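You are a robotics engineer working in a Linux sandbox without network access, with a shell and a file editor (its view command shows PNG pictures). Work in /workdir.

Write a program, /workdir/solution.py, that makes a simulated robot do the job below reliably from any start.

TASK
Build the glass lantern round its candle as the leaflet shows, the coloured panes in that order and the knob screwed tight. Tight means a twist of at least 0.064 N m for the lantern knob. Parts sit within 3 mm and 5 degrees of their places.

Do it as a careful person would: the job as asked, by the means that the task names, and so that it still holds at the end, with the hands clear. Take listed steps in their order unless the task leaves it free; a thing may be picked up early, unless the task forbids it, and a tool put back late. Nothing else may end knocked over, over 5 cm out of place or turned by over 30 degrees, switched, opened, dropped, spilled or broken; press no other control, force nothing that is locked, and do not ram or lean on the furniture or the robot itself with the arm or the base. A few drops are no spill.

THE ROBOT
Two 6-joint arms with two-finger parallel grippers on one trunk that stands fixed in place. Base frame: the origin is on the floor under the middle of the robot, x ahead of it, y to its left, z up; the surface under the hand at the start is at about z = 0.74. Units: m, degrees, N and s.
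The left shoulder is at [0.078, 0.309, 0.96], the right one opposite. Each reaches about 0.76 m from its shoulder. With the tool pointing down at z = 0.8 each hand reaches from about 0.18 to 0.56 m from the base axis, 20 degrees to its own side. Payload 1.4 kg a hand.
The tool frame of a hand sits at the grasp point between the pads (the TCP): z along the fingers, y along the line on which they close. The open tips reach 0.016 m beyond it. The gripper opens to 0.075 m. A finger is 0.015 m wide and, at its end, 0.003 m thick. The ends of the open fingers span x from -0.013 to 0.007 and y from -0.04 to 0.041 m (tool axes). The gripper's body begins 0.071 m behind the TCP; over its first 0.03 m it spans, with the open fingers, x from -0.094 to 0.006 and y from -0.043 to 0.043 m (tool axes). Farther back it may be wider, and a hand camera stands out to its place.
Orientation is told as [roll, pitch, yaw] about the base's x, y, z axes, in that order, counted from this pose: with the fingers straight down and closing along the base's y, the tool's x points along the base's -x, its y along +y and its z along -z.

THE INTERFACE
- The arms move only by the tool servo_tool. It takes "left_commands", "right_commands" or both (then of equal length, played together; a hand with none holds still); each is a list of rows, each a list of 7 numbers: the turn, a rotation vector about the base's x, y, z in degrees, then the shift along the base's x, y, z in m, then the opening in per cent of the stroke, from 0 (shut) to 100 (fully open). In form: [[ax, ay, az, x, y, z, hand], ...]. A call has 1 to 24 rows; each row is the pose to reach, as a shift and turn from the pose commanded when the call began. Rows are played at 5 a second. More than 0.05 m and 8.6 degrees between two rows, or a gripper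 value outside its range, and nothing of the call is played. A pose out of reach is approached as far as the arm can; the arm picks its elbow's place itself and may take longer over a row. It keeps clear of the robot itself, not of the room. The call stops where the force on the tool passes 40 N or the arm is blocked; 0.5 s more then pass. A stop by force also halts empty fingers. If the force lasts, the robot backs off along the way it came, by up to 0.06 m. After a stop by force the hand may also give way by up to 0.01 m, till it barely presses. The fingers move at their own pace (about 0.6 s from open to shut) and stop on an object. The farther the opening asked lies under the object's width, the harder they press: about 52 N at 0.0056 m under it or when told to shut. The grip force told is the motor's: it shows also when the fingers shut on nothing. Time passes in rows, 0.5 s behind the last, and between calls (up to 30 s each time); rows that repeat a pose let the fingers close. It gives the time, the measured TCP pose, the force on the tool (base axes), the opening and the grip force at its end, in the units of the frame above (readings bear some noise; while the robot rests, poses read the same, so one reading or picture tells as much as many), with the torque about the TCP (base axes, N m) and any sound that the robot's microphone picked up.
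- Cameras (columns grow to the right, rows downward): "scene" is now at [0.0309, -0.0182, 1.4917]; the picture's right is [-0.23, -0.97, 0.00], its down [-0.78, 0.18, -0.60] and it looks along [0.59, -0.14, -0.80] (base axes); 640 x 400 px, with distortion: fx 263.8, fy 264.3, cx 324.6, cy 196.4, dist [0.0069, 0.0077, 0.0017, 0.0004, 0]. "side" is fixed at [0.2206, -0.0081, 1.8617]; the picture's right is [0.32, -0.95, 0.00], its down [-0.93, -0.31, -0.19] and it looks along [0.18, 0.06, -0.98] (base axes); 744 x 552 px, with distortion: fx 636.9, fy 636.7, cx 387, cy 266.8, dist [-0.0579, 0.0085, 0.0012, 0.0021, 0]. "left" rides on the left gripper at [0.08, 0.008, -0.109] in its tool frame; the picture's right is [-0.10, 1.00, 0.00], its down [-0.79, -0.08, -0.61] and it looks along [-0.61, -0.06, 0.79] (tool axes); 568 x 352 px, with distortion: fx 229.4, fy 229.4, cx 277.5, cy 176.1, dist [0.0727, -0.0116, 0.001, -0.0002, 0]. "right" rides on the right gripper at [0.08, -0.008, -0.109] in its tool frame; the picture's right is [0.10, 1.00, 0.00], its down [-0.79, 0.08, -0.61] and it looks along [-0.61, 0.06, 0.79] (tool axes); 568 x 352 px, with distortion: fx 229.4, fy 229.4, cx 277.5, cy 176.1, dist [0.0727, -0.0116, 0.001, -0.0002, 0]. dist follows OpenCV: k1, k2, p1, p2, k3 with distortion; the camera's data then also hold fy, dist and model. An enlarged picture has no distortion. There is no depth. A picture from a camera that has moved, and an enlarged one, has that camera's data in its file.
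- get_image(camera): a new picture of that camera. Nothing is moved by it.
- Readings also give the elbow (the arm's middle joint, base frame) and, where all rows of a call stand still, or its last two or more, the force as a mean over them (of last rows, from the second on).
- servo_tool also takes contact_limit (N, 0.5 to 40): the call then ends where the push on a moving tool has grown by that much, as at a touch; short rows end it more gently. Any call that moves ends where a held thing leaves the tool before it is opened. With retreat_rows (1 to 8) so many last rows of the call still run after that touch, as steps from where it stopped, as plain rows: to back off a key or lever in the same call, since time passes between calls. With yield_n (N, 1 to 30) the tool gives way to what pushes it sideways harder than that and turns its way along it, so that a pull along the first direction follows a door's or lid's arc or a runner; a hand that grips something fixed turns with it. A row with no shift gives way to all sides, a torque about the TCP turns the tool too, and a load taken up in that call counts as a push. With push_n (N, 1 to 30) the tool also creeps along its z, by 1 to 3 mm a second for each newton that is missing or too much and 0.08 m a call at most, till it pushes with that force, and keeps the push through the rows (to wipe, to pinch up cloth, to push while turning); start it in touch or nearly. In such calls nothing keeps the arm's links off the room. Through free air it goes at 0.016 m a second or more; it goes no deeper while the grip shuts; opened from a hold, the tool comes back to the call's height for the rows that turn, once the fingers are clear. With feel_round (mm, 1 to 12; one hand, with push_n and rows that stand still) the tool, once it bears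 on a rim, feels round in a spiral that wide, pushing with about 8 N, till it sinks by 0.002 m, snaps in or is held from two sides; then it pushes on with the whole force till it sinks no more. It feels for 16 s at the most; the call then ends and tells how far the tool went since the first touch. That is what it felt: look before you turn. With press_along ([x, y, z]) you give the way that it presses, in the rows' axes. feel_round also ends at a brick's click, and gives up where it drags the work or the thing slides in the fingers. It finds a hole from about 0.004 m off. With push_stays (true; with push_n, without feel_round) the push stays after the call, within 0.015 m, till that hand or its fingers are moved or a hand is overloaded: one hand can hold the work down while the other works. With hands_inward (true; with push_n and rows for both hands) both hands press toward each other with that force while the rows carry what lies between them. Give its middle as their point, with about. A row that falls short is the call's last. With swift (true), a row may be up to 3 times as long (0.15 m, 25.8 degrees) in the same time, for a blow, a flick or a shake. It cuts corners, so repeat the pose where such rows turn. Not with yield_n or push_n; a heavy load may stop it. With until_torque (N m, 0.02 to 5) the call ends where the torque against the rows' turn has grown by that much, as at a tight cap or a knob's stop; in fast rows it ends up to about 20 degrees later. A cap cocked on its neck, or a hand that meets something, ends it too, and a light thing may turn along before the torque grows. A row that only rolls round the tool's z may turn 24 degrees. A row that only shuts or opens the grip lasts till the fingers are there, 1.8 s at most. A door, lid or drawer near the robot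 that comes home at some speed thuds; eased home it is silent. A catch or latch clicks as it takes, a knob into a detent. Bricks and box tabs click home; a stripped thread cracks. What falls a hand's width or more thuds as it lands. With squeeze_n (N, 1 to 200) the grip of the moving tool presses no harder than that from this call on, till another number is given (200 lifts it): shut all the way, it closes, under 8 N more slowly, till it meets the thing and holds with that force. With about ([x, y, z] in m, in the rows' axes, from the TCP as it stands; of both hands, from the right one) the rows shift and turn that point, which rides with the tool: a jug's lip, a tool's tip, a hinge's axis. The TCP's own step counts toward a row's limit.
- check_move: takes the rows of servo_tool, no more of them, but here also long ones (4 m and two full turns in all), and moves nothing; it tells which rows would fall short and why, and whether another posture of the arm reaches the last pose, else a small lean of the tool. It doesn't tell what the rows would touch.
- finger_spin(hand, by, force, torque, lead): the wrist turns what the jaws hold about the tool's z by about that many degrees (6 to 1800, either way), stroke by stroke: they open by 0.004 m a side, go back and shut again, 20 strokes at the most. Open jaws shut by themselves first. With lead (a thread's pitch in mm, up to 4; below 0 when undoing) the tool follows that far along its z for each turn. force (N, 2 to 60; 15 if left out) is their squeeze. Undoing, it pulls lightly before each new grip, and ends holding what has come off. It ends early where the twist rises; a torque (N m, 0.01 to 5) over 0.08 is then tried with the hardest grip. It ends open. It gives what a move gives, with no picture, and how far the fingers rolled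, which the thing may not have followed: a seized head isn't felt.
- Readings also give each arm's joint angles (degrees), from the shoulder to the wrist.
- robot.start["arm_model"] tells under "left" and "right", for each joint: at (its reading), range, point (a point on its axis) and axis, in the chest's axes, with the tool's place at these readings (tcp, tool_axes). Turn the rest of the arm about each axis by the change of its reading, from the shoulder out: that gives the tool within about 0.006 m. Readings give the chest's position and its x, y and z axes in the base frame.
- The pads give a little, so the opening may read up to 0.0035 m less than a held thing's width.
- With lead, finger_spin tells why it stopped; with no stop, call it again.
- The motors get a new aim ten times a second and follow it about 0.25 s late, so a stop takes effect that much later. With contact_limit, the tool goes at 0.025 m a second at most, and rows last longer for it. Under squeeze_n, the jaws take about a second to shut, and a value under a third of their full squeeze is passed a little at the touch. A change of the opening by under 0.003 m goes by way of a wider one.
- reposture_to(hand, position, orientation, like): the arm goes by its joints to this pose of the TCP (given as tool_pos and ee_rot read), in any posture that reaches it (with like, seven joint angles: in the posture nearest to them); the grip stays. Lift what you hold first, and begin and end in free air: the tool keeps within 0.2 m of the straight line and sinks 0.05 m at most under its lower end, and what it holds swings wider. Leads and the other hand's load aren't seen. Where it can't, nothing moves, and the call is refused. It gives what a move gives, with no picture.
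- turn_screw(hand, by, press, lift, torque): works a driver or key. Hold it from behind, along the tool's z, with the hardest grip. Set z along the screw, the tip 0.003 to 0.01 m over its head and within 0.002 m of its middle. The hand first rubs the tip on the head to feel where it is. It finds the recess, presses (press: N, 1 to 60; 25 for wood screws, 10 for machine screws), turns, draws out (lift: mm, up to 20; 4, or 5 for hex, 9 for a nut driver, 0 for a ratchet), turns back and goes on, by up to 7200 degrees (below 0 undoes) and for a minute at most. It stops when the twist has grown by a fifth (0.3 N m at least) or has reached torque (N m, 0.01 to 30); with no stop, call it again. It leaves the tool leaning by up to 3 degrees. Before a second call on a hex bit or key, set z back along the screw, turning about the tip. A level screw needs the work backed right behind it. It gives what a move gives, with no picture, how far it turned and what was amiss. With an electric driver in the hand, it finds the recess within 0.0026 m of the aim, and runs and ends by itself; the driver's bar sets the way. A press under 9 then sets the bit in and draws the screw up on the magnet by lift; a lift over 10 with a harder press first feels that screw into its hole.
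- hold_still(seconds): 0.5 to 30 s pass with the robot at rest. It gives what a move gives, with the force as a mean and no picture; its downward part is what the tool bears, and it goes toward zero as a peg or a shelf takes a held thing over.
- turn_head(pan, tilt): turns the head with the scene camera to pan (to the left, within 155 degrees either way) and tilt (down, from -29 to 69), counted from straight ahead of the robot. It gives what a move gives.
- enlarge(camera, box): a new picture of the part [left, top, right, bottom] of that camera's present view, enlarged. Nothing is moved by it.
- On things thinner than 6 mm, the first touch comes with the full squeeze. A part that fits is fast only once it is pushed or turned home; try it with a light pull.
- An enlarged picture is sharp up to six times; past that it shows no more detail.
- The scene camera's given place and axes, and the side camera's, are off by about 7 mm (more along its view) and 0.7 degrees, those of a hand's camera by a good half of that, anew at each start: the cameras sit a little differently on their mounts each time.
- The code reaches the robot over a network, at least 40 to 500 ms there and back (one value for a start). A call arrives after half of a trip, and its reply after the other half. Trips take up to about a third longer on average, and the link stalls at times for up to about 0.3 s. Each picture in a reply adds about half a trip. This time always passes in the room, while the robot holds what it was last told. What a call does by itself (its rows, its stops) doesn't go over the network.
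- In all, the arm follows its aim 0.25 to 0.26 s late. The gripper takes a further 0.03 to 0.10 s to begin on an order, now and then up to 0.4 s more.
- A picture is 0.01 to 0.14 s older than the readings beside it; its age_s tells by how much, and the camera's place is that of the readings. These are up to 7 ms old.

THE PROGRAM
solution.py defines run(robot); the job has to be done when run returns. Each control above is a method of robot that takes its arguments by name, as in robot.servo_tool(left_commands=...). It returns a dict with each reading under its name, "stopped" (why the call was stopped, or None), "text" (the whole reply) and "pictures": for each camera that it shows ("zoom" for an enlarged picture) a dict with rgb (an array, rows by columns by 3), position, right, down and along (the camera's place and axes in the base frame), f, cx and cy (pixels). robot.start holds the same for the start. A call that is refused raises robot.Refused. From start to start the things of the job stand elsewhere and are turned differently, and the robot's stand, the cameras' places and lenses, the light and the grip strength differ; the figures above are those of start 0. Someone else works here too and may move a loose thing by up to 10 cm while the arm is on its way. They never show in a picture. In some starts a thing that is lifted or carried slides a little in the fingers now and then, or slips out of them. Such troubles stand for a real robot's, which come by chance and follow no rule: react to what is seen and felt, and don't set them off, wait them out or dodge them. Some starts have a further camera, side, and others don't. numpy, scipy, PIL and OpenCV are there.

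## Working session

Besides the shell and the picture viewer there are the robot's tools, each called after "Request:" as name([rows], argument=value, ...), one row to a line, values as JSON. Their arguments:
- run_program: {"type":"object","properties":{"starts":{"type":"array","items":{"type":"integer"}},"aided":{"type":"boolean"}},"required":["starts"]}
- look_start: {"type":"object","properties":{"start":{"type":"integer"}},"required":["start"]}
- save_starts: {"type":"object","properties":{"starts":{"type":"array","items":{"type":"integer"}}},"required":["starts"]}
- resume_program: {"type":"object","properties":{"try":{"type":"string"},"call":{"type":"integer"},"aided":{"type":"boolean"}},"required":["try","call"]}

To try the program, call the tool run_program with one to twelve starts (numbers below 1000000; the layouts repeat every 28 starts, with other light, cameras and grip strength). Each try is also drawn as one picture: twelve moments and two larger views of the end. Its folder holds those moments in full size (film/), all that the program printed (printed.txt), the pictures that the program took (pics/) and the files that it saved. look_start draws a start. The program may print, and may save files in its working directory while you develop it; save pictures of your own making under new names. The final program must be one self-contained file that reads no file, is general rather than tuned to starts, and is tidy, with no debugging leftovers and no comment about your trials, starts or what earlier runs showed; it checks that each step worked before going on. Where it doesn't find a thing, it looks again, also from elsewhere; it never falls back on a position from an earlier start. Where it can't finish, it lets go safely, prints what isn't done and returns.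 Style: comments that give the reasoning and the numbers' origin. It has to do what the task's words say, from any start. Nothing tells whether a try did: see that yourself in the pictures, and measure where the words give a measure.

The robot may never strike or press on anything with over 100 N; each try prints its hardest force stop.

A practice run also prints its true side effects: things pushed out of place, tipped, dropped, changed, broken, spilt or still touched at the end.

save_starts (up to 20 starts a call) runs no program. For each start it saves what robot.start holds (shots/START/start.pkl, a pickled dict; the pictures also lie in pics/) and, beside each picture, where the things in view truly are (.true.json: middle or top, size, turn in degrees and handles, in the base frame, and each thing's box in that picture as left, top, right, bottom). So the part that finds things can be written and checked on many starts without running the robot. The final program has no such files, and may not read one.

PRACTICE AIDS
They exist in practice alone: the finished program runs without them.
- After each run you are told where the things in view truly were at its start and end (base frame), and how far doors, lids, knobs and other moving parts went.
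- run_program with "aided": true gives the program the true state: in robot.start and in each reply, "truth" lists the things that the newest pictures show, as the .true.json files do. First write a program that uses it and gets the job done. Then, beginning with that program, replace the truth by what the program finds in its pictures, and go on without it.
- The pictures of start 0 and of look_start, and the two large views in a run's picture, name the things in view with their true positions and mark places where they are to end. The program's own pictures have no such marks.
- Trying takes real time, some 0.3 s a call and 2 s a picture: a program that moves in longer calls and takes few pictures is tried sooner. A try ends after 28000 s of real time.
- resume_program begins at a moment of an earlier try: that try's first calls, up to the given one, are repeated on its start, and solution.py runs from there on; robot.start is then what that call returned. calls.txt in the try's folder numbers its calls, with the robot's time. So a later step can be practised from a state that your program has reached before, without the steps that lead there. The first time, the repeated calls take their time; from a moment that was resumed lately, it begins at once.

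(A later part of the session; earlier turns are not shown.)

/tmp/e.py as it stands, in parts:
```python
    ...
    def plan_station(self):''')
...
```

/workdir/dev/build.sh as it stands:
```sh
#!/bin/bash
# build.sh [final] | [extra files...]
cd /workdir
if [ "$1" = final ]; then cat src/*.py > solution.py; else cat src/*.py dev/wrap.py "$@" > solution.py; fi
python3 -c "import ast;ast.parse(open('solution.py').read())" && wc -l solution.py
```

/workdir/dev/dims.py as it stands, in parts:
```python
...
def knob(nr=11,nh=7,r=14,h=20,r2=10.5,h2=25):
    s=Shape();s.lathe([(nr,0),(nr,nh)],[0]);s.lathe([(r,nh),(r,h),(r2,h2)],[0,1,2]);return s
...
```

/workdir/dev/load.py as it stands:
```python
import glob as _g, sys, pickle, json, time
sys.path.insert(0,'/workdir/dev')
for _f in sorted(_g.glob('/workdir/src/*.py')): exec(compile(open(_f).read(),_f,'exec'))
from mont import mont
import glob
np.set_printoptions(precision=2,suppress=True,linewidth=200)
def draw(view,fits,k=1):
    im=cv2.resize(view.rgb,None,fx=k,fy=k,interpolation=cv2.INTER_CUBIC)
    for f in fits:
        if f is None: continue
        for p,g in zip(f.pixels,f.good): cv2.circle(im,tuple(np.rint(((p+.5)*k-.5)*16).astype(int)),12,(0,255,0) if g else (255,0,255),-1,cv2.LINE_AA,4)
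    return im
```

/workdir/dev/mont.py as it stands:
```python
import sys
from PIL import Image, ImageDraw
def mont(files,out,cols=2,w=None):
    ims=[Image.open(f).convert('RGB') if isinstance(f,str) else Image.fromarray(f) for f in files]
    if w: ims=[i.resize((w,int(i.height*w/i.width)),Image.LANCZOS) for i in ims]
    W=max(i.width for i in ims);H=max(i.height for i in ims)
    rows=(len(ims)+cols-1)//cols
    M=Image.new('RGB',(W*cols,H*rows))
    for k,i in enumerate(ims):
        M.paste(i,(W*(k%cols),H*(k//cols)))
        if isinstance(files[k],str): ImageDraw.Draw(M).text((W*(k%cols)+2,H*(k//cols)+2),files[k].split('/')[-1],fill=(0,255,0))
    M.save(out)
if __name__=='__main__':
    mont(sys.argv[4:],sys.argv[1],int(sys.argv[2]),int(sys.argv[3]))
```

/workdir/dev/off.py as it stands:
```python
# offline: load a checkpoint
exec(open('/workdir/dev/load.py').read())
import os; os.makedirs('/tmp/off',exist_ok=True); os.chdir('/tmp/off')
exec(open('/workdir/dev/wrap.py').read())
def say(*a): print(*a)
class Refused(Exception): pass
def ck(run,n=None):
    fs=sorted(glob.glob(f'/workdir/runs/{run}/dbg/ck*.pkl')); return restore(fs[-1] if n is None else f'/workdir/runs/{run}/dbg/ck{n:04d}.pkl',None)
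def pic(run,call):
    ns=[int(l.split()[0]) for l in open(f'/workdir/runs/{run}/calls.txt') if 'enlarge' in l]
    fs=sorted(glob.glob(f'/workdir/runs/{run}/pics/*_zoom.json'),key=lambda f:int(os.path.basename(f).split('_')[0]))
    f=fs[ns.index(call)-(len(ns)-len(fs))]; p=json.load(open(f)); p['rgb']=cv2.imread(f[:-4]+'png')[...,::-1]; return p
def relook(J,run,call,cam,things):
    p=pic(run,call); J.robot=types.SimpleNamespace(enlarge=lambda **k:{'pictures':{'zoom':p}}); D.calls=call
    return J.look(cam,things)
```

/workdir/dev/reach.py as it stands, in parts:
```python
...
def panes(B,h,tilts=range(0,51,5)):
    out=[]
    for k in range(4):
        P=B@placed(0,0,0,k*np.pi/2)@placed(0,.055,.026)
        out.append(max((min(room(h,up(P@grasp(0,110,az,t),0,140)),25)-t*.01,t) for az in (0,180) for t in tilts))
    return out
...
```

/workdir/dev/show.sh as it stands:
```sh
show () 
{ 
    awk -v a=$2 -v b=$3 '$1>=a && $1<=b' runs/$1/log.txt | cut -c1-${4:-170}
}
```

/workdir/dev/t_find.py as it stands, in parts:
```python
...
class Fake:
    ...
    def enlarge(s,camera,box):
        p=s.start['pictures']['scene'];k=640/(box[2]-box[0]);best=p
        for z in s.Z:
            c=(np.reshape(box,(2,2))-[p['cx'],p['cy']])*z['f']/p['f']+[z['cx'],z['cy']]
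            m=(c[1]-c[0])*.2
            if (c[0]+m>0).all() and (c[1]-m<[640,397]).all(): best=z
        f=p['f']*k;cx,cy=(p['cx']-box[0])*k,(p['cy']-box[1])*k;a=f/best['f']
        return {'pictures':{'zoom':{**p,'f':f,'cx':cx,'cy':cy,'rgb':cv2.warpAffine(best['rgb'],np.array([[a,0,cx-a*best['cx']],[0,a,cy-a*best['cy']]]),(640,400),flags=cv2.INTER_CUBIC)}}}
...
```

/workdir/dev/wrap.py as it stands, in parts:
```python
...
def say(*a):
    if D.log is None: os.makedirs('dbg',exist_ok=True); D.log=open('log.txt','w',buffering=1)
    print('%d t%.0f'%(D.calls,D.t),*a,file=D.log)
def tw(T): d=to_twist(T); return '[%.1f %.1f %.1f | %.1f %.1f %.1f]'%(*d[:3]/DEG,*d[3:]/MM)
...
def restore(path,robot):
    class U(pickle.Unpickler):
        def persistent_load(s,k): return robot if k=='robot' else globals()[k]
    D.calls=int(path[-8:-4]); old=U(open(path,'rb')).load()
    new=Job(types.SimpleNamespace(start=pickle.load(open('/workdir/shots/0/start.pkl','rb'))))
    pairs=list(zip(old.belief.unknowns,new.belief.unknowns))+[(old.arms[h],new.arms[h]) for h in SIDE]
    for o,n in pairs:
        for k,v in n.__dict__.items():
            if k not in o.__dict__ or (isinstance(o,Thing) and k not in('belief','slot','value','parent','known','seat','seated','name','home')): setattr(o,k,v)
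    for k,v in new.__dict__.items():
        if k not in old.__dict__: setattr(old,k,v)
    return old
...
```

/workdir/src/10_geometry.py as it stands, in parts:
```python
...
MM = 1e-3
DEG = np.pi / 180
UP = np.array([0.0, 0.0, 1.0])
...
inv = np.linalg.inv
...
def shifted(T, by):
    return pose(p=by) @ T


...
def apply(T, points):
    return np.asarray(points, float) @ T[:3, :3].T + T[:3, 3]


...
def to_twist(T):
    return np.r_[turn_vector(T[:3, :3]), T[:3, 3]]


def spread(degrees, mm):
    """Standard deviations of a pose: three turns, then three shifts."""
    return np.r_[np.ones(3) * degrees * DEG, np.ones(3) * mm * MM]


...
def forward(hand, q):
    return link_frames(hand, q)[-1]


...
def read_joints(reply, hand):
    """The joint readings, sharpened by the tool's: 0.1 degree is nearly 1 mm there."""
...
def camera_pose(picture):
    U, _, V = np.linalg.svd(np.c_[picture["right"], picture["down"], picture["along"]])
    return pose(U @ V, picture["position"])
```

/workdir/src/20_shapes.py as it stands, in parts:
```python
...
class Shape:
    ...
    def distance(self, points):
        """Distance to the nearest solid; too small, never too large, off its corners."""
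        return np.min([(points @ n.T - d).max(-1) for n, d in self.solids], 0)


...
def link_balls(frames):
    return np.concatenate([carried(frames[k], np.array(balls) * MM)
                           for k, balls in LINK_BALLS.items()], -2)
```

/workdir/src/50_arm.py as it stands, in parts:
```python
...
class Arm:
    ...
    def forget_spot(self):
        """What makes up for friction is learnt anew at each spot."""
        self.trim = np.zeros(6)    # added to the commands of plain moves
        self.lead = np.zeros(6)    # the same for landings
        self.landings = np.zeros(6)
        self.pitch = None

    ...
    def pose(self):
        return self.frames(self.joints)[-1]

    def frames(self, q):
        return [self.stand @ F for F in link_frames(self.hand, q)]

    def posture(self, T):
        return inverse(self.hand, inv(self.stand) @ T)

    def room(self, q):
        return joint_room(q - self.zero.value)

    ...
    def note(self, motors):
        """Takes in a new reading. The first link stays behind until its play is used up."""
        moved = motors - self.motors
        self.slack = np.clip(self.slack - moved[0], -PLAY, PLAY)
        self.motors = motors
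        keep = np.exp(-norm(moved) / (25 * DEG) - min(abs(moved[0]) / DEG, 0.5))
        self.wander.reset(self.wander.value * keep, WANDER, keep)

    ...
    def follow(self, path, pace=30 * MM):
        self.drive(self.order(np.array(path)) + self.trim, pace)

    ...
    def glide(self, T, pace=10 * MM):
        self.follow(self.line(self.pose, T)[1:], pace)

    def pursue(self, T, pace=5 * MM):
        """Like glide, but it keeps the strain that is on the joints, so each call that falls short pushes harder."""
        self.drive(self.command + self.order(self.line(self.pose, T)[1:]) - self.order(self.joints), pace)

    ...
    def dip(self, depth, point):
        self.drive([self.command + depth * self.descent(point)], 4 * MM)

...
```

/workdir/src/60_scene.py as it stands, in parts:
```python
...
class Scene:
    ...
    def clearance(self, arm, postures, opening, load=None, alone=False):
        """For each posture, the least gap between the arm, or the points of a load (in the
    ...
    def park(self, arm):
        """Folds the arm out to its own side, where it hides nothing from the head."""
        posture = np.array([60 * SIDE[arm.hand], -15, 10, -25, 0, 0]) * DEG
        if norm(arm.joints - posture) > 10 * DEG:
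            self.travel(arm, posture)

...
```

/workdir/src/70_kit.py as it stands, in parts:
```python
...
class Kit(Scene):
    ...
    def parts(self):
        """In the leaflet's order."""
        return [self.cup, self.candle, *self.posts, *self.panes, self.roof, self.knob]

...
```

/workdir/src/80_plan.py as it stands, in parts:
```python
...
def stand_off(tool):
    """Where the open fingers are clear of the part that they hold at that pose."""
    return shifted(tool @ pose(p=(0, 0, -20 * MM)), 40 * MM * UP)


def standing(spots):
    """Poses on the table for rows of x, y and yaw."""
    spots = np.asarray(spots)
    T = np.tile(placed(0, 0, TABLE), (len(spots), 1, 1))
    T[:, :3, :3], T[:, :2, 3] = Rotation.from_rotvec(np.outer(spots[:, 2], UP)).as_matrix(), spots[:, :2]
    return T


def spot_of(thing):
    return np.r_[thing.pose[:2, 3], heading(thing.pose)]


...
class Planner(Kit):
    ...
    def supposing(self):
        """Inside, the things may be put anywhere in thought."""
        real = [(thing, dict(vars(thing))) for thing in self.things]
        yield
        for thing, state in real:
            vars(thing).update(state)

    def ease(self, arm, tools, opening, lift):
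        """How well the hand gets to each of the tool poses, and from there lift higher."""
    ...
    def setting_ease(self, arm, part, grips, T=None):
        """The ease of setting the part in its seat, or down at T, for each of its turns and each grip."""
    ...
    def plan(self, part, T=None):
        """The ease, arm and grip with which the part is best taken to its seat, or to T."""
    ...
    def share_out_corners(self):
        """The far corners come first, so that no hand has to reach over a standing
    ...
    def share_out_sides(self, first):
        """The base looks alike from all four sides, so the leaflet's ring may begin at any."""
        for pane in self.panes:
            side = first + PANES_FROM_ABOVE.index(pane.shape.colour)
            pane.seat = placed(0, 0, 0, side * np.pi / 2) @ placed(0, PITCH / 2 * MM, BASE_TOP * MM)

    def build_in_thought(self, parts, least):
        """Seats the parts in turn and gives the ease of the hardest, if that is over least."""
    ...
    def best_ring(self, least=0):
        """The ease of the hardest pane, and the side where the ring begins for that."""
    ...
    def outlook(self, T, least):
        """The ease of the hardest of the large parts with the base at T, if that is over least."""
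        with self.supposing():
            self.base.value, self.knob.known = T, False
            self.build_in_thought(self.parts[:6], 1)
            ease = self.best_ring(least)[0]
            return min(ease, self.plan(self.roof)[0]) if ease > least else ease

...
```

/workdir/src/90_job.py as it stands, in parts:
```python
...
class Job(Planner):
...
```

```bash
cd /workdir; cut -c1-150 runs/025_start23/log.txt
```

```text
0 t0 start
1 t6   move r [ 197 -536 1067] err [1.  0.3 0.8] dq [ 0.06  0.59 -0.8   0.73  0.28  0.09] w75.1 F [0.1, -0.2, 0.8] Tz 0.01
3 t12   move l [344 -47 981] err [ 0.3  2.8 -0.2] dq [ 0.29 -0.45  0.69 -0.22 -0.1  -0.11] w75.1 F [-2.0, 2.0, -0.5] Tz -0.03
4 t17   land .234.. [-0.1 0.1 0.0 | 1.2 0.5 0.2] trim [0. 0. 0. 0. 0. 0.]
5 t17       pic  0.0 [ 0.06 -0.02  0.09 -0.01 -0.01 -0.08] [-0.0 0.0 0.0 | 0.3 0.7 0.2]
6 t20       hold 2.1 [-0.   -0.01  0.02  0.01 -0.    0.  ] [-0.0 0.0 0.0 | 0.1 0.1 -0.1]
7 t25   land .234.6 [0.1 -0.3 -0.1 | -1.3 -0.9 0.2] trim [0. 0. 0. 0. 0. 0.]
8 t27       hold 1.5 [ 0.01 -0.01  0.01  0.01  0.   -0.  ] [-0.0 0.0 -0.0 | 0.0 0.1 -0.0]
9 t27       pic  0.0 [ 0.03  0.05  0.05 -0.02  0.02 -0.03] [-0.1 0.1 0.0 | 0.3 0.5 0.5]
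10 t29       hold 3.6 [-0.   -0.01  0.02  0.01 -0.    0.  ] [-0.0 0.0 0.0 | 0.1 0.1 -0.1]
11 t34   land .234.6 [-0.2 0.3 0.3 | 0.8 -0.2 0.8] trim [0. 0. 0. 0. 0. 0.]
12 t34       pic  0.0 [ 0.07 -0.05  0.15 -0.06 -0.   -0.09] [-0.0 0.0 0.0 | 0.2 0.9 0.2]
13 t36       hold 2.2 [-0.01 -0.01  0.01  0.01 -0.    0.  ] [0.0 0.0 0.0 | 0.1 -0.0 -0.0]
14 t42   land .234.6 [-0.1 0.1 0.2 | 1.0 0.6 -0.3] trim [0. 0. 0. 0. 0. 0.]
15 t44       hold 1.5 [0. 0. 0. 0. 0. 0.] [0.0 -0.0 0.0 | -0.0 -0.0 0.0]
16 t44       pic  0.0 [ 0.06  0.01  0.06 -0.04 -0.01 -0.07] [-0.0 0.0 0.0 | 0.0 0.5 0.4]
17 t46       hold 3.7 [-0.   -0.01  0.02  0.01 -0.    0.  ] [-0.0 0.0 0.0 | 0.1 0.1 -0.1]
18 t51   land 1234.. [-0.1 0.2 0.0 | 0.9 0.2 0.6] trim [0. 0. 0. 0. 0. 0.]
19 t51       pic  0.0 [ 0.02  0.05  0.05 -0.05  0.05 -0.03] [-0.1 0.0 0.0 | 0.1 0.4 0.6]
20 t53       hold 2.1 [ 0.01 -0.01  0.01  0.01  0.   -0.  ] [-0.0 0.0 -0.0 | 0.0 0.1 -0.0]
21 t57   move l [335  68 950] err [-0.8 -1.1 -2.2] dq [-0.37  0.72 -0.46  0.45  0.42  0.4 ] w75.1 F [1.3, -1.0, 1.0] Tz -0.01
22 t61   land .234.. [0.4 0.3 0.3 | 2.7 -0.8 3.3] trim [0. 0. 0. 0. 0. 0.]
23 t61       pic  0.0 [ 0.18  0.04  0.1  -0.04 -0.03 -0.19] [0.0 0.1 0.0 | 1.1 0.9 0.5]
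24 t63       hold 2.1 [ 0.01  0.    0.01 -0.    0.   -0.01] [0.0 0.0 -0.0 | 0.1 0.0 0.1]
25 t69   land 1234.6 [0.3 0.2 -0.3 | 0.9 -0.3 0.8] trim [0. 0. 0. 0. 0. 0.]
26 t70       hold 1.5 [ 0.01 -0.01  0.01  0.01  0.   -0.01] [-0.0 0.0 -0.0 | 0.1 0.1 -0.0]
27 t70       pic  0.0 [ 0.21  0.07  0.03  0.05 -0.04 -0.23] [0.0 0.1 0.0 | 1.1 1.2 0.3]
28 t72       hold 3.6 [ 0.01  0.    0.01 -0.    0.   -0.01] [0.0 0.0 -0.0 | 0.1 0.0 0.1]
29 t78   land .234.6 [0.3 -0.1 -0.4 | -0.1 0.1 1.4] trim [0. 0. 0. 0. 0. 0.]
30 t78       pic  0.0 [ 0.14  0.    0.09  0.01  0.01 -0.13] [-0.0 0.1 -0.0 | 1.0 0.8 0.2]
31 t80       hold 2.2 [ 0.    0.01  0.01 -0.01 -0.   -0.  ] [0.0 0.0 -0.0 | 0.0 -0.0 0.1]
32 t86   land .234.6 [0.3 -0.4 0.2 | -1.0 0.2 -0.5] trim [0. 0. 0. 0. 0. 0.]
33 t87       hold 1.4 [ 0.01  0.    0.01 -0.    0.   -0.01] [0.0 0.0 -0.0 | 0.1 0.0 0.1]
34 t87       pic  0.0 [ 0.16  0.04  0.11  0.01 -0.01 -0.18] [0.0 0.2 0.0 | 1.4 0.8 0.5]
35 t90       hold 3.6 [-0.01  0.02  0.01  0.02  0.02 -0.  ] [0.0 0.1 0.0 | 0.3 -0.1 0.1]
36 t95   land .234.6 [0.3 -0.3 0.0 | -0.1 0.2 -1.3] trim [0. 0. 0. 0. 0. 0.]
37 t95       pic  0.0 [ 0.19  0.09 -0.02  0.05 -0.04 -0.18] [0.0 0.1 -0.0 | 0.8 1.1 0.3]
38 t97       hold 2.2 [ 0.01  0.    0.01 -0.    0.   -0.01] [0.0 0.0 -0.0 | 0.1 0.0 0.1]
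38 t97 END cpu 0
```

```bash
cd /workdir; cat > exp/creep.py <<'E'
def main(robot):
    J=Job(robot); a=J.arms['left']; J.park(J.arms['right']); rng=np.random.default_rng(1); rec=[]
    def creep(w):
        m=a.motors; r=robot.hold_still(seconds=.5); n=read_joints(r,'left'); a.note(n)
        say('CREEP',w,(n-m)/DEG,tw(inv(forward('left',m))@forward('left',n)))
    rec.append((forward('left',a.motors),camera_pose(robot.start['pictures']['left'])))
    for k in range(9):
        q=rng.uniform([-40,-10,-25,-50,-30,-90],[20,15,0,-20,30,90])*DEG; a.forget_spot(); a.follow([q]); creep('follow')
        r=robot.enlarge(camera='left',box=[0,0,200,120]); rec.append((forward('left',a.motors),camera_pose(r['pictures']['zoom'])))
        a.glide(shifted(a.pose,-.04*UP)); creep('glide')
        if k%2: a.dip(.013,np.eye(4)); creep('dip')
        else: a.pursue(shifted(a.pose,.04*UP),8*MM); creep('pursue')
    say(r['text'], list(r))
    pickle.dump(rec,open('rec.pkl','wb'))
E
dev/build.sh exp/creep.py
```

```text
2148 solution.py
```

Request:
run_program(starts=[23], aided=true)

```text
start 23: the program ran to its end; ended at 136 s after 64 calls; force stops 0; side effects: none; picture: runs/026_start23/film.png
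truly, at the start (base frame, m): lantern base middle [0.528, 0.055, 0.753], turned -7.0 degrees; grooved post middle [0.387, 0.212, 0.824], turned -85.0 degrees; grooved post middle [0.392, 0.159, 0.824], turned -85.0 degrees; grooved post middle [0.397, 0.105, 0.824], turned -85.0 degrees; grooved post middle [0.402, 0.051, 0.824], turned -85.0 degrees; red glass pane middle [0.541, 0.226, 0.809], turned 6.0 degrees; yellow glass pane middle [0.532, 0.305, 0.809], turned 6.0 degrees; green glass pane middle [0.545, 0.184, 0.809], turned 6.0 degrees; blue glass pane middle [0.537, 0.264, 0.809], turned 6.0 degrees; brass candle cup middle [0.605, -0.102, 0.756], turned 124.0 degrees; cream pillar candle middle [0.395, -0.212, 0.778], turned -125.0 degrees; lantern roof middle [0.541, -0.257, 0.776], turned 41.0 degrees; lantern knob middle [0.371, -0.084, 0.754], turned 49.0 degrees; post holder middle [0.395, 0.132, 0.752], turned -85.0 degrees; red centring cap middle [0.474, 0.65, 0.747], turned -90.0 degrees; blue centring cap middle [0.474, 0.735, 0.747], turned -90.0 degrees
truly, at the end (base frame, m): lantern base middle [0.528, 0.055, 0.753], turned -7.0 degrees; grooved post middle [0.387, 0.212, 0.824], turned -85.0 degrees; grooved post middle [0.392, 0.159, 0.824], turned -85.0 degrees; grooved post middle [0.397, 0.105, 0.824], turned -85.0 degrees; grooved post middle [0.402, 0.051, 0.824], turned -85.0 degrees; red glass pane middle [0.541, 0.226, 0.809], turned 6.0 degrees; yellow glass pane middle [0.532, 0.305, 0.809], turned 6.0 degrees; green glass pane middle [0.545, 0.184, 0.809], turned 6.0 degrees; blue glass pane middle [0.537, 0.264, 0.809], turned 6.0 degrees; brass candle cup middle [0.605, -0.102, 0.756], turned 124.0 degrees; cream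 pillar candle middle [0.395, -0.212, 0.778], turned -125.0 degrees; lantern roof middle [0.541, -0.257, 0.776], turned 41.0 degrees; lantern knob middle [0.371, -0.084, 0.754], turned 49.0 degrees; post holder middle [0.395, 0.132, 0.752], turned -85.0 degrees; purple votive candle middle [0.324, -0.64, 0.774], turned -90.0 degrees; pink face cloth middle [0.38, -0.489, 0.757], its own corners [[0.374, -0.398, 0.743], [0.341, -0.513, 0.743], [0.45, -0.517, 0.753], [0.472, -0.401, 0.743]], 42% lying open
```

```bash
cd /workdir; grep -v move runs/026_start23/log.txt | cut -c1-400; python3 - <<'E'
exec(open('/workdir/dev/load.py').read())
import pickle
np.set_printoptions(precision=2,suppress=True)
rec=pickle.load(open('runs/026_start23/rec.pkl','rb'))
A=np.concatenate([np.c_[T[:3,:3],np.eye(3)] for T,C in rec]); b=np.concatenate([(C-T)[:3,3] for T,C in rec])
x=np.linalg.lstsq(A,b,rcond=None)[0]; print(x*1e3,((A@x-b)*1e3).reshape(-1,3))
M=[inv(T)@C for T,C in rec]
for m in M: print(to_twist(inv(M[0])@m)/spread(1,1), m[:3,3]*1e3)
E
```

```text
0 t0 start
3 t11 CREEP follow [0. 0. 0. 0. 0. 0.] [-0.0 0.0 -0.0 | 0.0 0.0 0.0]
6 t16 CREEP glide [-0.01 -0.01  0.02 -0.02 -0.03 -0.04] [0.0 -0.0 0.1 | -0.1 -0.1 0.0]
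7 t19   pursue l [ 445  217 1080] err [-1.5  0.3  3.4] [-0.2 -1.   0. ] F [-0.7, 0.2, -0.8] [-0.01, -0.04, 0.03]
8 t21 CREEP pursue [ 0.    0.   -0.02 -0.01 -0.    0.  ] [-0.0 -0.0 0.0 | -0.1 0.0 -0.0]
10 t26 CREEP follow [ 0.09 -0.03  0.12 -0.27 -0.03  0.21] [-0.0 -0.2 -0.3 | -0.5 0.3 0.4]
13 t31 CREEP glide [ 0.    0.    0.01 -0.   -0.    0.  ] [-0.0 0.0 0.0 | 0.1 -0.0 0.0]
13 t31   peck
15 t35 CREEP dip [ 0.   -0.03  0.05 -0.06 -0.   -0.  ] [0.0 -0.0 -0.0 | -0.0 0.0 -0.0]
17 t40 CREEP follow [-0.01  0.   -0.01 -0.    0.    0.01] [0.0 -0.0 0.0 | -0.1 -0.1 -0.0]
20 t45 CREEP glide [-0.   -0.01  0.01  0.01 -0.    0.  ] [0.0 0.0 -0.0 | 0.0 -0.1 -0.0]
21 t48   pursue l [ 449  108 1117] err [-1.2  0.4  4.1] [-0.4 -1.1 -0. ] F [-0.9, 0.2, -0.3] [-0.02, -0.03, 0.01]
22 t49 CREEP pursue [ 0.   -0.01 -0.01  0.   -0.    0.  ] [-0.0 -0.0 0.0 | -0.1 -0.0 -0.1]
24 t56 CREEP follow [-0.01  0.02 -0.02  0.05 -0.02 -0.03] [-0.0 0.0 0.0 | 0.2 0.2 0.1]
27 t61 CREEP glide [-0.01 -0.01  0.02  0.01 -0.   -0.  ] [-0.0 0.0 0.0 | 0.1 0.1 -0.0]
27 t61   peck
29 t65 CREEP dip [-0.01 -0.01  0.01  0.01 -0.    0.  ] [-0.0 0.0 0.0 | 0.0 0.0 -0.1]
31 t70 CREEP follow [-0.    0.01 -0.02 -0.01  0.    0.01] [0.0 -0.0 0.0 | 0.0 -0.1 0.0]
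34 t75 CREEP glide [ 0.04 -0.06  0.08 -0.03  0.03  0.03] [0.0 -0.1 -0.0 | -0.3 0.1 -0.2]
35 t78   pursue l [ 514  339 1143] err [-1.3 -0.3  3.7] [ 0.3 -1.1  0. ] F [-0.9, -0.1, -0.8] [0.0, -0.01, -0.03]
36 t79 CREEP pursue [ 0.   -0.   -0.01  0.   -0.    0.  ] [0.0 -0.0 0.0 | 0.0 -0.1 -0.1]
38 t84 CREEP follow [ 0.03  0.    0.   -0.   -0.06 -0.01] [0.0 0.0 -0.0 | 0.0 -0.0 -0.0]
41 t89 CREEP glide [-0.09 -0.01  0.01  0.01  0.02  0.03] [0.0 0.0 0.0 | 0.5 -0.0 -0.1]
41 t89   peck
43 t93 CREEP dip [ 0.   -0.02  0.04 -0.03 -0.    0.  ] [0.0 -0.0 -0.0 | 0.0 0.0 0.0]
45 t98 CREEP follow [-0.01  0.02 -0.04  0.01 -0.    0.  ] [0.0 0.0 0.0 | 0.0 -0.1 0.0]
48 t103 CREEP glide [-0.   -0.01  0.05 -0.04  0.    0.  ] [0.0 -0.0 -0.0 | 0.1 0.1 0.0]
49 t106   pursue l [ 414   10 1180] err [-2.6  2.   3. ] [-0.5 -0.6 -0. ] F [-0.1, 0.3, -0.8] [-0.02, -0.02, 0.03]
50 t107 CREEP pursue [ 0.04  0.04 -0.04 -0.    0.01  0.01] [-0.0 -0.0 -0.0 | -0.4 0.0 0.2]
52 t112 CREEP follow [-0.    0.    0.01  0.    0.01  0.05] [-0.0 0.0 -0.0 | 0.1 0.0 0.1]
55 t117 CREEP glide [0. 0. 0. 0. 0. 0.] [-0.0 0.0 -0.0 | 0.0 0.0 0.0]
55 t117   peck
57 t121 CREEP dip [-0.    0.01  0.01 -0.    0.   -0.  ] [-0.0 0.0 0.0 | 0.0 0.0 0.1]
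59 t126 CREEP follow [ 0.01  0.01 -0.01 -0.01  0.   -0.  ] [0.0 -0.0 -0.0 | -0.1 -0.0 0.0]
62 t131 CREEP glide [ 0.01 -0.01  0.01  0.01  0.   -0.01] [-0.0 -0.0 -0.0 | -0.0 0.1 -0.0]
63 t134   pursue l [ 342   32 1055] err [-1.1  0.7  1.3] [-0.4 -0.7  0. ] F [-0.2, 0.2, -0.3] [0.01, -0.04, 0.02]
64 t136 CREEP pursue [-0.03  0.01 -0.01 -0.01 -0.01 -0.03] [0.0 0.0 0.1 | 0.2 -0.1 0.1]
64 t136 3.00 times; it has an f, cx and cy of its own ['stopped', 'text', '3.00 times; it has an f, cx and cy of its own', 'truth', 'pictures']
64 t136 END cpu 0
[  80.19    7.87 -109.42    1.19    0.13    0.54] [[-0.09  0.19  0.07]
 [-0.01  0.18 -0.17]
 [-0.12 -0.23  0.17]
 [ 0.17 -0.17 -0.19]
 [-0.06 -0.13  0.16]
 [-0.07  0.28 -0.07]
 [ 0.06  0.03  0.09]
 [ 0.02 -0.14 -0.12]
 [-0.01 -0.04  0.04]
 [ 0.1   0.04  0.01]]
[ 0. -0. -0.  0.  0. -0.] [  78.91    7.81 -109.89]
[ 0.05 -0.    0.05  0.52 -0.27  0.32] [  78.88    8.33 -109.47]
[-0.05 -0.07  0.11 -0.21 -1.13  0.98] [  79.22    7.63 -108.43]
[ 0.1  -0.03  0.04  0.93 -0.59 -0.04] [  79.31    8.79 -109.56]
[-0.1  -0.06  0.01 -0.83 -0.87  0.59] [  79.31    7.02 -108.89]
[-0.09 -0.13 -0.   -1.35 -1.73 -0.02] [  80.42    6.6  -108.84]
[-0.11 -0.09  0.05 -1.03 -1.12  0.32] [  79.69    6.86 -108.95]
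[-0.03 -0.05  0.06 -0.42 -0.59  0.7 ] [  78.99    7.39 -108.98]
[-0.07 -0.05  0.11 -0.65 -0.72  0.62] [  79.17    7.18 -108.96]
[-0.03  0.01  0.03 -0.46 -0.25  0.04] [  79.13    7.37 -109.71]
```

```bash
cd /workdir; . dev/show.sh; show 024_start58 39 74 150 | grep -v "look"; cat > /tmp/a.py <<'E'
exec(open('/workdir/dev/off.py').read())
J=ck('024_start58',39)
J.share_out_corners(); J.share_out_sides(0); way,met=J.plan_station(); print(spot_of(J.base)*[1e3,1e3,57.3],way[-1]*[1e3,1e3,57.3],J.outlook(standing(way)[-1],0))
K=ck('024_start58',106); print(spot_of(K.base)*[1e3,1e3,57.3],K.outlook(K.base.pose,0), J.outlook(K.base.pose,0))
for n in (357,494):
    K=ck('024_start58',n); a=K.arms['left']
    if n==357: r=K.best_ring(); print(r); K.share_out_sides(r[1]); K.build_in_thought(K.panes[:3],0)
    p=K.panes[3]
    tools=(p.pose@p.turns)[:,None]@p.grips
    print(K.ease(a,tools,p.opening,.05).max(0).reshape(4,-1).clip(0)); print(K.setting_ease(a,p,p.grips).max(0).reshape(4,-1).clip(0)); print(p.pose[:3,3]*1e3,a.zero.value/DEG,a.root.value[:3,3]*1e3)
E
python3 /tmp/a.py
```

```text
39 t73 CHECKPOINT make_room
39 t73 > shift_base
39 t73 > take left base ease 0.99 tilt 20 pad [ 0. 50. 24.] q [-25.  60. -27. -53.   5.  14.]
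41 t89   move l [544  84 834] err [3.2 1.8 7.1] dq [ 0.43 -0.69 -0.23  0.16 -0.23  0.3 ] w70.1 F [0.3, -0.7, 0.3] Tz 0.03
43 t92   move l [547  81 768] err [-1.2  0.2 -0.6] dq [-0.    0.09 -0.08  0.33 -0.02  0.25] w70.1 F [-0.8, 1.2, -1.6] Tz -0.01
46 t98   pursue l [549  79 768] err [ 2.7 -6.1 -0.5] [-0.4 -1.   2.9] F [1.1, -2.7, 1.4] [0.22, 0.03, 0.65]
48 t102   pursue l [552  83 768] err [ 4.4 -7.7 -0.6] [-0.8 -1.4 -1. ] F [2.3, -3.3, -0.1] [0.28, -0.05, 0.61]
50 t105   pursue l [553  88 769] err [ 0.8 -7.8 -0.7] [-0.6 -0.7 -1.9] F [1.2, -4.9, 0.2] [0.54, -0.2, 0.51]
52 t108   pursue l [555  95 769] err [-2.2 -8.9 -0.7] [-0.4 -0.4 -1.9] F [2.3, -7.8, -0.6] [0.56, -0.27, 0.29]
54 t112   pursue l [556 104 769] err [-1.7 -6.9 -0.7] [-0.6 -0.  -1.8] F [1.2, -7.2, 0.2] [0.6, -0.29, 0.14]
56 t115   pursue l [556 116 769] err [ 0.9 -2.9 -0.9] [-0.5 -0.2 -0.8] F [1.9, -8.4, -0.2] [0.63, -0.24, 0.12]
58 t118   pursue l [552 129 769] err [ 3.3  3.3 -0.9] [-0.4 -0.4  1.1] F [2.3, -7.0, -0.1] [0.39, -0.37, 0.2]
60 t122   pursue l [548 134 769] err [ 2.9  2.4 -0.9] [-0.2 -0.1  1.4] F [3.0, -6.5, 0.4] [0.39, -0.23, 0.4]
62 t126   pursue l [543 139 769] err [-1.9  4.7 -0.7] [0.3 0.3 0.4] F [1.7, -6.2, -0.1] [0.37, -0.2, 0.4]
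64 t129   pursue l [543 142 770] err [-3.6  7.2 -0.7] [ 1.2  0.6 -0.7] F [0.2, -3.9, -0.3] [0.24, -0.42, 0.33]
66 t132   pursue l [545 143 770] err [-2.7  9.2 -0.5] [ 0.5  0.7 -0.1] F [-2.8, -1.0, 0.1] [0.13, -0.68, 0.11]
68 t135   pursue l [545 142 770] err [-2.3  9.  -0.7] [ 1.   0.8 -0.1] F [-3.0, 0.9, -0.2] [0.04, -0.46, -0.07]
69 t135 > let_go left base
70 t137   move l [545 142 770] err [ 1.  -0.8  0.1] dq [-0.    0.18 -0.36  0.08 -0.17 -0.1 ] w51.1 F [0.2, 0.0, -0.4] Tz 0.01
72 t141   move l [538 148 817] err [ -4.6  -1.5 -11.1] dq [-0.34  0.83  0.96 -0.76  0.14  0.31] w69.6 F [0.3, -0.3, -1.7] Tz 0.03
74 t141 > take left cup ease 0.68 tilt 25 pad [ 0.  0. 24.] q [-55.  60. -26. -59.   1.   2.]Traceback (most recent call last):
  File "/tmp/a.py", line 3, in <module>
    J.share_out_corners(); J.share_out_sides(0); way,met=J.plan_station(); print(spot_of(J.base)*[1e3,1e3,57.3],way[-1]*[1e3,1e3,57.3],J.outlook(standing(way)[-1],0))
                                                                                                                ~~~^^^^
TypeError: 'NoneType' object is not subscriptable
```

```bash
cd /workdir; sed -i "s/'name','home')/'name','home','host')/" dev/wrap.py; python3 /tmp/a.py
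```

```text
[544.06  30.74  -9.83] [504.06 110.74 -67.13] 0.45017065102294
[500.41 119.36 -67.22] -0.04857614994900766 0.49275667733506445
(np.float64(-0.03436494207881238), 0)
[[0. 0. 0. 0. 0. 0. 0. 0. 0. 0. 0. 0. 0. 0. 0. 0. 0.]
 [0. 0. 0. 0. 0. 0. 0. 0. 0. 0. 0. 0. 0. 0. 0. 0. 0.]
 [0. 0. 0. 0. 0. 0. 0. 0. 0. 0. 0. 0. 0. 0. 0. 0. 0.]
 [0. 0. 0. 0. 0. 0. 0. 0. 0. 0. 0. 0. 0. 0. 0. 0. 0.]]
[[0.   0.   0.   0.   0.   0.   0.   0.   0.4  0.64 0.   0.   0.   0.   0.   0.   0.  ]
 [0.   0.   0.   0.   0.   0.   0.   0.   0.   0.5  1.   0.   0.   0.   0.   0.   0.  ]
 [0.   0.   0.   0.   0.   0.   0.   0.   0.   0.23 0.86 1.   0.   0.   0.   0.   0.  ]
 [0.   0.   0.   0.   0.   0.   0.   0.   0.   0.24 0.86 1.   1.   0.   0.   0.   0.  ]]
[607.94 256.48 748.09] [-1.    0.08 -0.31  1.2   1.25 -1.79] [ 68.56 298.43 958.81]
[[0. 0. 0. 0. 0. 0. 0. 0. 0. 0. 0. 0. 0. 0. 0. 0. 0.]
 [0. 0. 0. 0. 0. 0. 0. 0. 0. 0. 0. 0. 0. 0. 0. 0. 0.]
 [0. 0. 0. 0. 0. 0. 0. 0. 0. 0. 0. 0. 0. 0. 0. 0. 0.]
 [0. 0. 0. 0. 0. 0. 0. 0. 0. 0. 0. 0. 0. 0. 0. 0. 0.]]
[[0.   0.   0.   0.   0.   0.   0.   0.   0.39 0.69 0.   0.   0.   0.   0.   0.   0.  ]
 [0.   0.   0.   0.   0.   0.   0.   0.   0.   0.49 1.   0.   0.   0.   0.   0.   0.  ]
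 [0.   0.   0.   0.   0.   0.   0.   0.   0.   0.22 0.85 1.   0.   0.   0.   0.   0.  ]
 [0.   0.   0.   0.   0.   0.   0.   0.   0.   0.23 0.85 1.   1.   0.   0.   0.   0.  ]]
[607.45 256.84 748.04] [-0.9   0.07 -0.29  1.16  1.18 -1.8 ] [ 67.77 298.03 958.99]
```

```bash
cd /workdir; cat > /tmp/a.py <<'E'
exec(open('/workdir/dev/off.py').read())
for n in (39,494):
    K=ck('024_start58',n); a=K.arms['left']; p=K.panes[3]
    print(p.pose[:3,3]*1e3,a.zero.value/DEG,a.root.value[:3,3]*1e3, spot_of(K.leaflet))
    tools=(p.pose@p.turns)[:,None]@p.grips
    r=a.room(a.posture(tools)); t=r.max(1).argmax(); print((r[t]/DEG).reshape(4,-1).round())
    for g in (8,9,17+10,34+10):
      for T in (tools[t,g],stand_off(tools[t,g])):
        B=link_balls(a.frames(a.posture(T)))
        print(g,[(t.name,round(d.min()*1e3),d.argmin()) for t in K.things if (d:=t.shape.distance(apply(inv(t.pose),B[:,:3]))-B[:,3]).min()<.015],K.clearance(a,a.posture(T)[None],p.opening,alone=True)*1e3)
E
python3 /tmp/a.py; ls runs/024_start58/dbg | head -5
```

```text
[607.36 255.42 748.05] [-0.88  0.1   0.49  0.01  1.07 -1.69] [ 67.73 296.2  962.57] [0.82 0.05 0.14]
[[-57. -57. -57.  -1.   9.  18.  28.  37.  46.  56.  55.  51.  47.  44.  41.  38.  36.]
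 [-57. -57. -57. -57.  -1.   9.  19.  28.  38.  47.  56.  52.  49.  46.  43.  40.  38.]
 [-57. -57. -57. -57. -57.   4.  14.  24.  33.  43.  52.  53.  50.  46.  43.  41.  39.]
 [-57. -57. -57. -57.  -2.   7.  17.  27.  36.  46.  55.  52.  49.  46.  43.  40.  38.]]
8 [] [4.11]
8 [] [16.02]
9 [] [4.3]
9 [] [14.92]
27 [] [3.98]
27 [] [21.8]
44 [] [5.14]
44 [] [26.8]
[607.45 256.84 748.04] [-0.9   0.07 -0.29  1.16  1.18 -1.8 ] [ 67.77 298.03 958.99] [0.82 0.05 0.14]
[[-57. -57. -57.  -1.   9.  18.  28.  38.  47.  56.  55.  51.  47.  44.  41.  38.  35.]
 [-57. -57. -57. -57.  -1.   9.  19.  29.  38.  48.  56.  52.  49.  46.  43.  40.  38.]
 [-57. -57. -57. -57. -57.   4.  14.  24.  34.  43.  53.  53.  50.  46.  43.  41.  39.]
 [-57. -57. -57. -57.  -3.   7.  17.  27.  37.  46.  56.  52.  49.  46.  43.  40.  38.]]
8 [('post 2', 5, np.int64(29)), ('yellow pane', -23, np.int64(26))] [-28.48]
8 [] [16.02]
9 [('post 2', 2, np.int64(28)), ('yellow pane', -22, np.int64(26))] [-27.34]
9 [('post 3', 11, np.int64(26)), ('yellow pane', 13, np.int64(26))] [5.68]
27 [('post 2', -7, np.int64(29)), ('yellow pane', -24, np.int64(26))] [-29.43]
27 [('post 2', 15, np.int64(26)), ('yellow pane', 6, np.int64(26))] [1.44]
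44 [('post 2', -10, np.int64(26)), ('yellow pane', -22, np.int64(26))] [-26.85]
44 [('post 2', 7, np.int64(26)), ('yellow pane', 11, np.int64(26))] [2.28]
0003.jpg
0004.jpg
0005.jpg
0006.jpg
0007.jpg
```

```bash
cd /workdir; cat > /tmp/a.py <<'E'
exec(open('/workdir/dev/off.py').read())
B=ck('024_start58',106).base.pose
for n in (39,106):
  K=ck('024_start58',n); a=K.arms['left']; K.base.value=B; K.knob.known=False
  if n==39: K.share_out_corners()
  K.build_in_thought(K.parts[:6],1)
  for first in range(4):
    with K.supposing():
        K.share_out_sides(first); out=[]
        for p in K.panes:
            e,arm,g=K.plan(p); tl=p.pose@g; c=K.clearance(arm,arm.posture(np.array([tl,stand_off(tl)])),p.opening,alone=True)
            out.append('%s %.2f t%.0f %s'%(p.name[:3],e,np.arccos(-g[2,2])/DEG,(c*1e3).round(1))); p.parent,p.value=K.base,p.seat
        print(n,first,out)
E
python3 /tmp/a.py; cat dev/p28.sh; cat dev/p28.py 2>/dev/null | head -60
```

```text
39 0 ['blu 0.64 t50 [ 2.7 14.5]', 'gre 0.93 t40 [ 4.5 16. ]', 'yel 0.97 t25 [ 9.  19.1]', 'red -0.01 t25 [-2.  18.6]']
39 1 ['blu 0.64 t50 [ 2.7 14.5]', 'gre 0.51 t45 [ 1.2 14.9]', 'yel 0.97 t25 [ 9.  19.1]', 'red 0.49 t30 [ 1.1 18.1]']
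39 2 ['blu 0.94 t35 [ 4.  17.1]', 'gre 0.45 t50 [1.4 4.7]', 'yel 0.77 t50 [ 9.  21.8]', 'red -0.01 t25 [-2.  18.6]']
39 3 ['blu 0.94 t35 [ 4.  17.1]', 'gre 0.93 t40 [ 4.5 16. ]', 'yel 0.75 t50 [ 9.  21.8]', 'red -0.01 t25 [-2.  18.6]']
106 0 ['blu 0.58 t50 [ 2.3 14.9]', 'gre 0.93 t40 [ 4.6 16. ]', 'yel 0.96 t30 [ 9.  18.1]', 'red -0.05 t25 [-2.  15.7]']
106 1 ['blu 0.58 t50 [ 2.3 14.9]', 'gre 0.31 t40 [ 3.3 16. ]', 'yel 0.96 t30 [ 9.  18.1]', 'red -0.05 t25 [-2.  15.7]']
106 2 ['blu 0.94 t35 [ 4.  17.1]', 'gre 0.46 t50 [1.4 4.8]', 'yel 0.77 t50 [ 9.  21.8]', 'red -0.05 t25 [-2.  15.7]']
106 3 ['blu 0.94 t35 [ 4.  17.1]', 'gre 0.93 t40 [ 4.6 16. ]', 'yel 0.77 t50 [ 9.  21.8]', 'red -0.05 t25 [-2.  15.7]']
cd /workdir; (OMP_NUM_THREADS=1 python3 dev/plan28.py $(seq 0 13) > /tmp/a.txt 2>&1 & OMP_NUM_THREADS=1 python3 dev/plan28.py $(seq 14 27) > /tmp/b.txt 2>&1; wait); cat /tmp/a.txt /tmp/b.txt | sed 's/1\.0\//+/g'
```

```bash
cd /workdir; . dev/show.sh; grep -nE "CHECKPOINT|TROUBLE|ROBOT|> take|> shift|> set_aside" runs/024_start14/log.txt | cut -d: -f2- | cut -c1-130 | head -42;  grep -nE "CHECKPOINT|TROUBLE|ROBOT|> take|> shift|> set_aside" runs/024_start33/log.txt | cut -d: -f2- | cut -c1-330 | head -24
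```

```text
38 t59 CHECKPOINT persist cup
39 t59 CHECKPOINT make_room
39 t59 > set_aside cup
39 t59 > take left cup ease 1.00 tilt 15 pad [ 0. -0. 24.] q [-41.  39.  13. -67.   1.   4.]
57 t103 > set_aside candle
57 t103 > take right candle ease 0.96 tilt 30 pad [-0. -0. 48.] q [ 38.  30.  27. -87.   2.   2.]
81 t152 > shift_base
81 t152 > take right base ease 0.67 tilt 25 pad [  0. -50.  24.] q [ 24.  69. -43. -51.  -4. -11.]
83 t155 TROUBLE in shift_base : the base is not where it was
83 t155 CHECKPOINT recover
95 t166 CHECKPOINT make_room
95 t166 > shift_base
95 t166 > take left base ease 0.82 tilt 35 pad [ 0. 50. 24.] q [-27.  67. -35. -61.  19.  30.]
152 t245 > take left cup ease 0.84 tilt 10 pad [ 0.  0. 24.] q [-31.  27.  34. -69.  -6. -36.]
160 t264 CHECKPOINT enter left cup
186 t298 CHECKPOINT persist candle
188 t298 > take right candle ease 0.96 tilt 30 pad [-0. -0. 48.] q [ 14.  56. -21. -65.  -1.  -3.]
200 t329 CHECKPOINT enter right candle
232 t368 CHECKPOINT persist post 4
234 t368 > take right post 4 ease 0.95 tilt 35 pad [  0.   0. 112.] q [ 44.  49. -24. -50.  26.  41.]
238 t380 TROUBLE in fit_part post 4 : the post 4 is not where it was
238 t380 CHECKPOINT recover
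246 t393 > take right post 4 ease 0.95 tilt 35 pad [  0.   0. 112.] q [ 44.  49. -24. -50.  26.  41.]
249 t401 TROUBLE in fit_part post 4 : the post 4 is not where it was
249 t401 CHECKPOINT recover
257 t414 > take right post 4 ease 0.95 tilt 35 pad [  0.   0. 112.] q [ 44.  49. -24. -50.  26.  41.]
260 t422 TROUBLE in fit_part post 4 : the post 4 is not where it was
260 t422 CHECKPOINT recover
270 t435 > take right post 4 ease 0.95 tilt 35 pad [  0.   0. 112.] q [ 44.  49. -24. -50.  26.  41.]
273 t444 TROUBLE in fit_part post 4 : the post 4 is not where it was
273 t444 CHECKPOINT recover
282 t457 > take right post 4 ease 0.95 tilt 35 pad [  0.   0. 112.] q [ 44.  49. -24. -50.  26.  41.]
285 t465 TROUBLE in fit_part post 4 : the post 4 is not where it was
285 t465 CHECKPOINT recover
293 t478 > take right post 4 ease 0.95 tilt 35 pad [  0.   0. 112.] q [ 44.  49. -24. -50.  26.  41.]
296 t486 TROUBLE in fit_part post 4 : the post 4 is not where it was
296 t486 CHECKPOINT recover
306 t499 > take right post 4 ease 0.95 tilt 35 pad [  0.   0. 112.] q [ 44.  49. -24. -50.  26.  41.]
320 t533 CHECKPOINT enter right post 4
365 t594 CHECKPOINT persist post 3
366 t594 > take left post 3 ease 1.00 tilt 15 pad [  0.   0. 112.] q [-22.  25.  11. -49.   6.  23.]
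375 t616 CHECKPOINT enter left post 3
35 t59 CHECKPOINT persist cup
36 t59 CHECKPOINT make_room
36 t59 > shift_base
36 t59 > take right base ease 1.00 tilt 15 pad [  0. -50.  24.] q [ 25.  38.  14. -67.  -3. -12.]
61 t101    ROBOT servo_tool None right hand out of reach, approached as far as the arm can: row 3 (row 3: the arm would meet the robot's body; short by 0.004 m and 0.0 degrees) / right joints allow a turn about the tool's z of: [0.0, -160.0]
61 t101 TROUBLE in shift_base : the right arm fell short
61 t101 CHECKPOINT recover
64 t105    ROBOT servo_tool None right hand out of reach, approached as far as the arm can: row 2 (row 2: the arm would meet the robot's body; short by 0.008 m and 2.0 degrees) / right joints allow a turn about the tool's z of: [0.0, -160.0]
64 t105 TROUBLE in let_go right base : the right arm fell short
64 t105 CHECKPOINT recover
73 t120 CHECKPOINT make_room
73 t120 > take right cup ease 0.95 tilt 0 pad [ 0.  0. 24.] q [ 22.  17.  51. -68.  -0.  26.]
77 t130 TROUBLE in fit_part cup : the cup is not where it was
77 t130 CHECKPOINT recover
80 t135    ROBOT servo_tool None right hand out of reach, approached as far as the arm can: row 4 (row 4: the arm would meet the robot's body; short by 0.005 m and 1.0 degrees) / right joints allow a turn about the tool's z of: [100.0, 0.0]
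80 t135 TROUBLE in recover : the right arm fell short
80 t135 CHECKPOINT recover
84 t141    ROBOT servo_tool None right hand out of reach, approached as far as the arm can: row 3 (row 3: the arm would meet the robot's body; short by 0.009 m and 0.0 degrees) / right joints allow a turn about the tool's z of: [100.0, 0.0]
84 t141 TROUBLE in recover : the right arm fell short
84 t141 CHECKPOINT recover
96 t155 CHECKPOINT make_room
96 t155 > take right cup ease 0.95 tilt 0 pad [ 0.  0. 24.] q [ 26.  13.  56. -69.  -0.  37.]
106 t182 CHECKPOINT enter right cup
128 t209 CHECKPOINT persist candle
```

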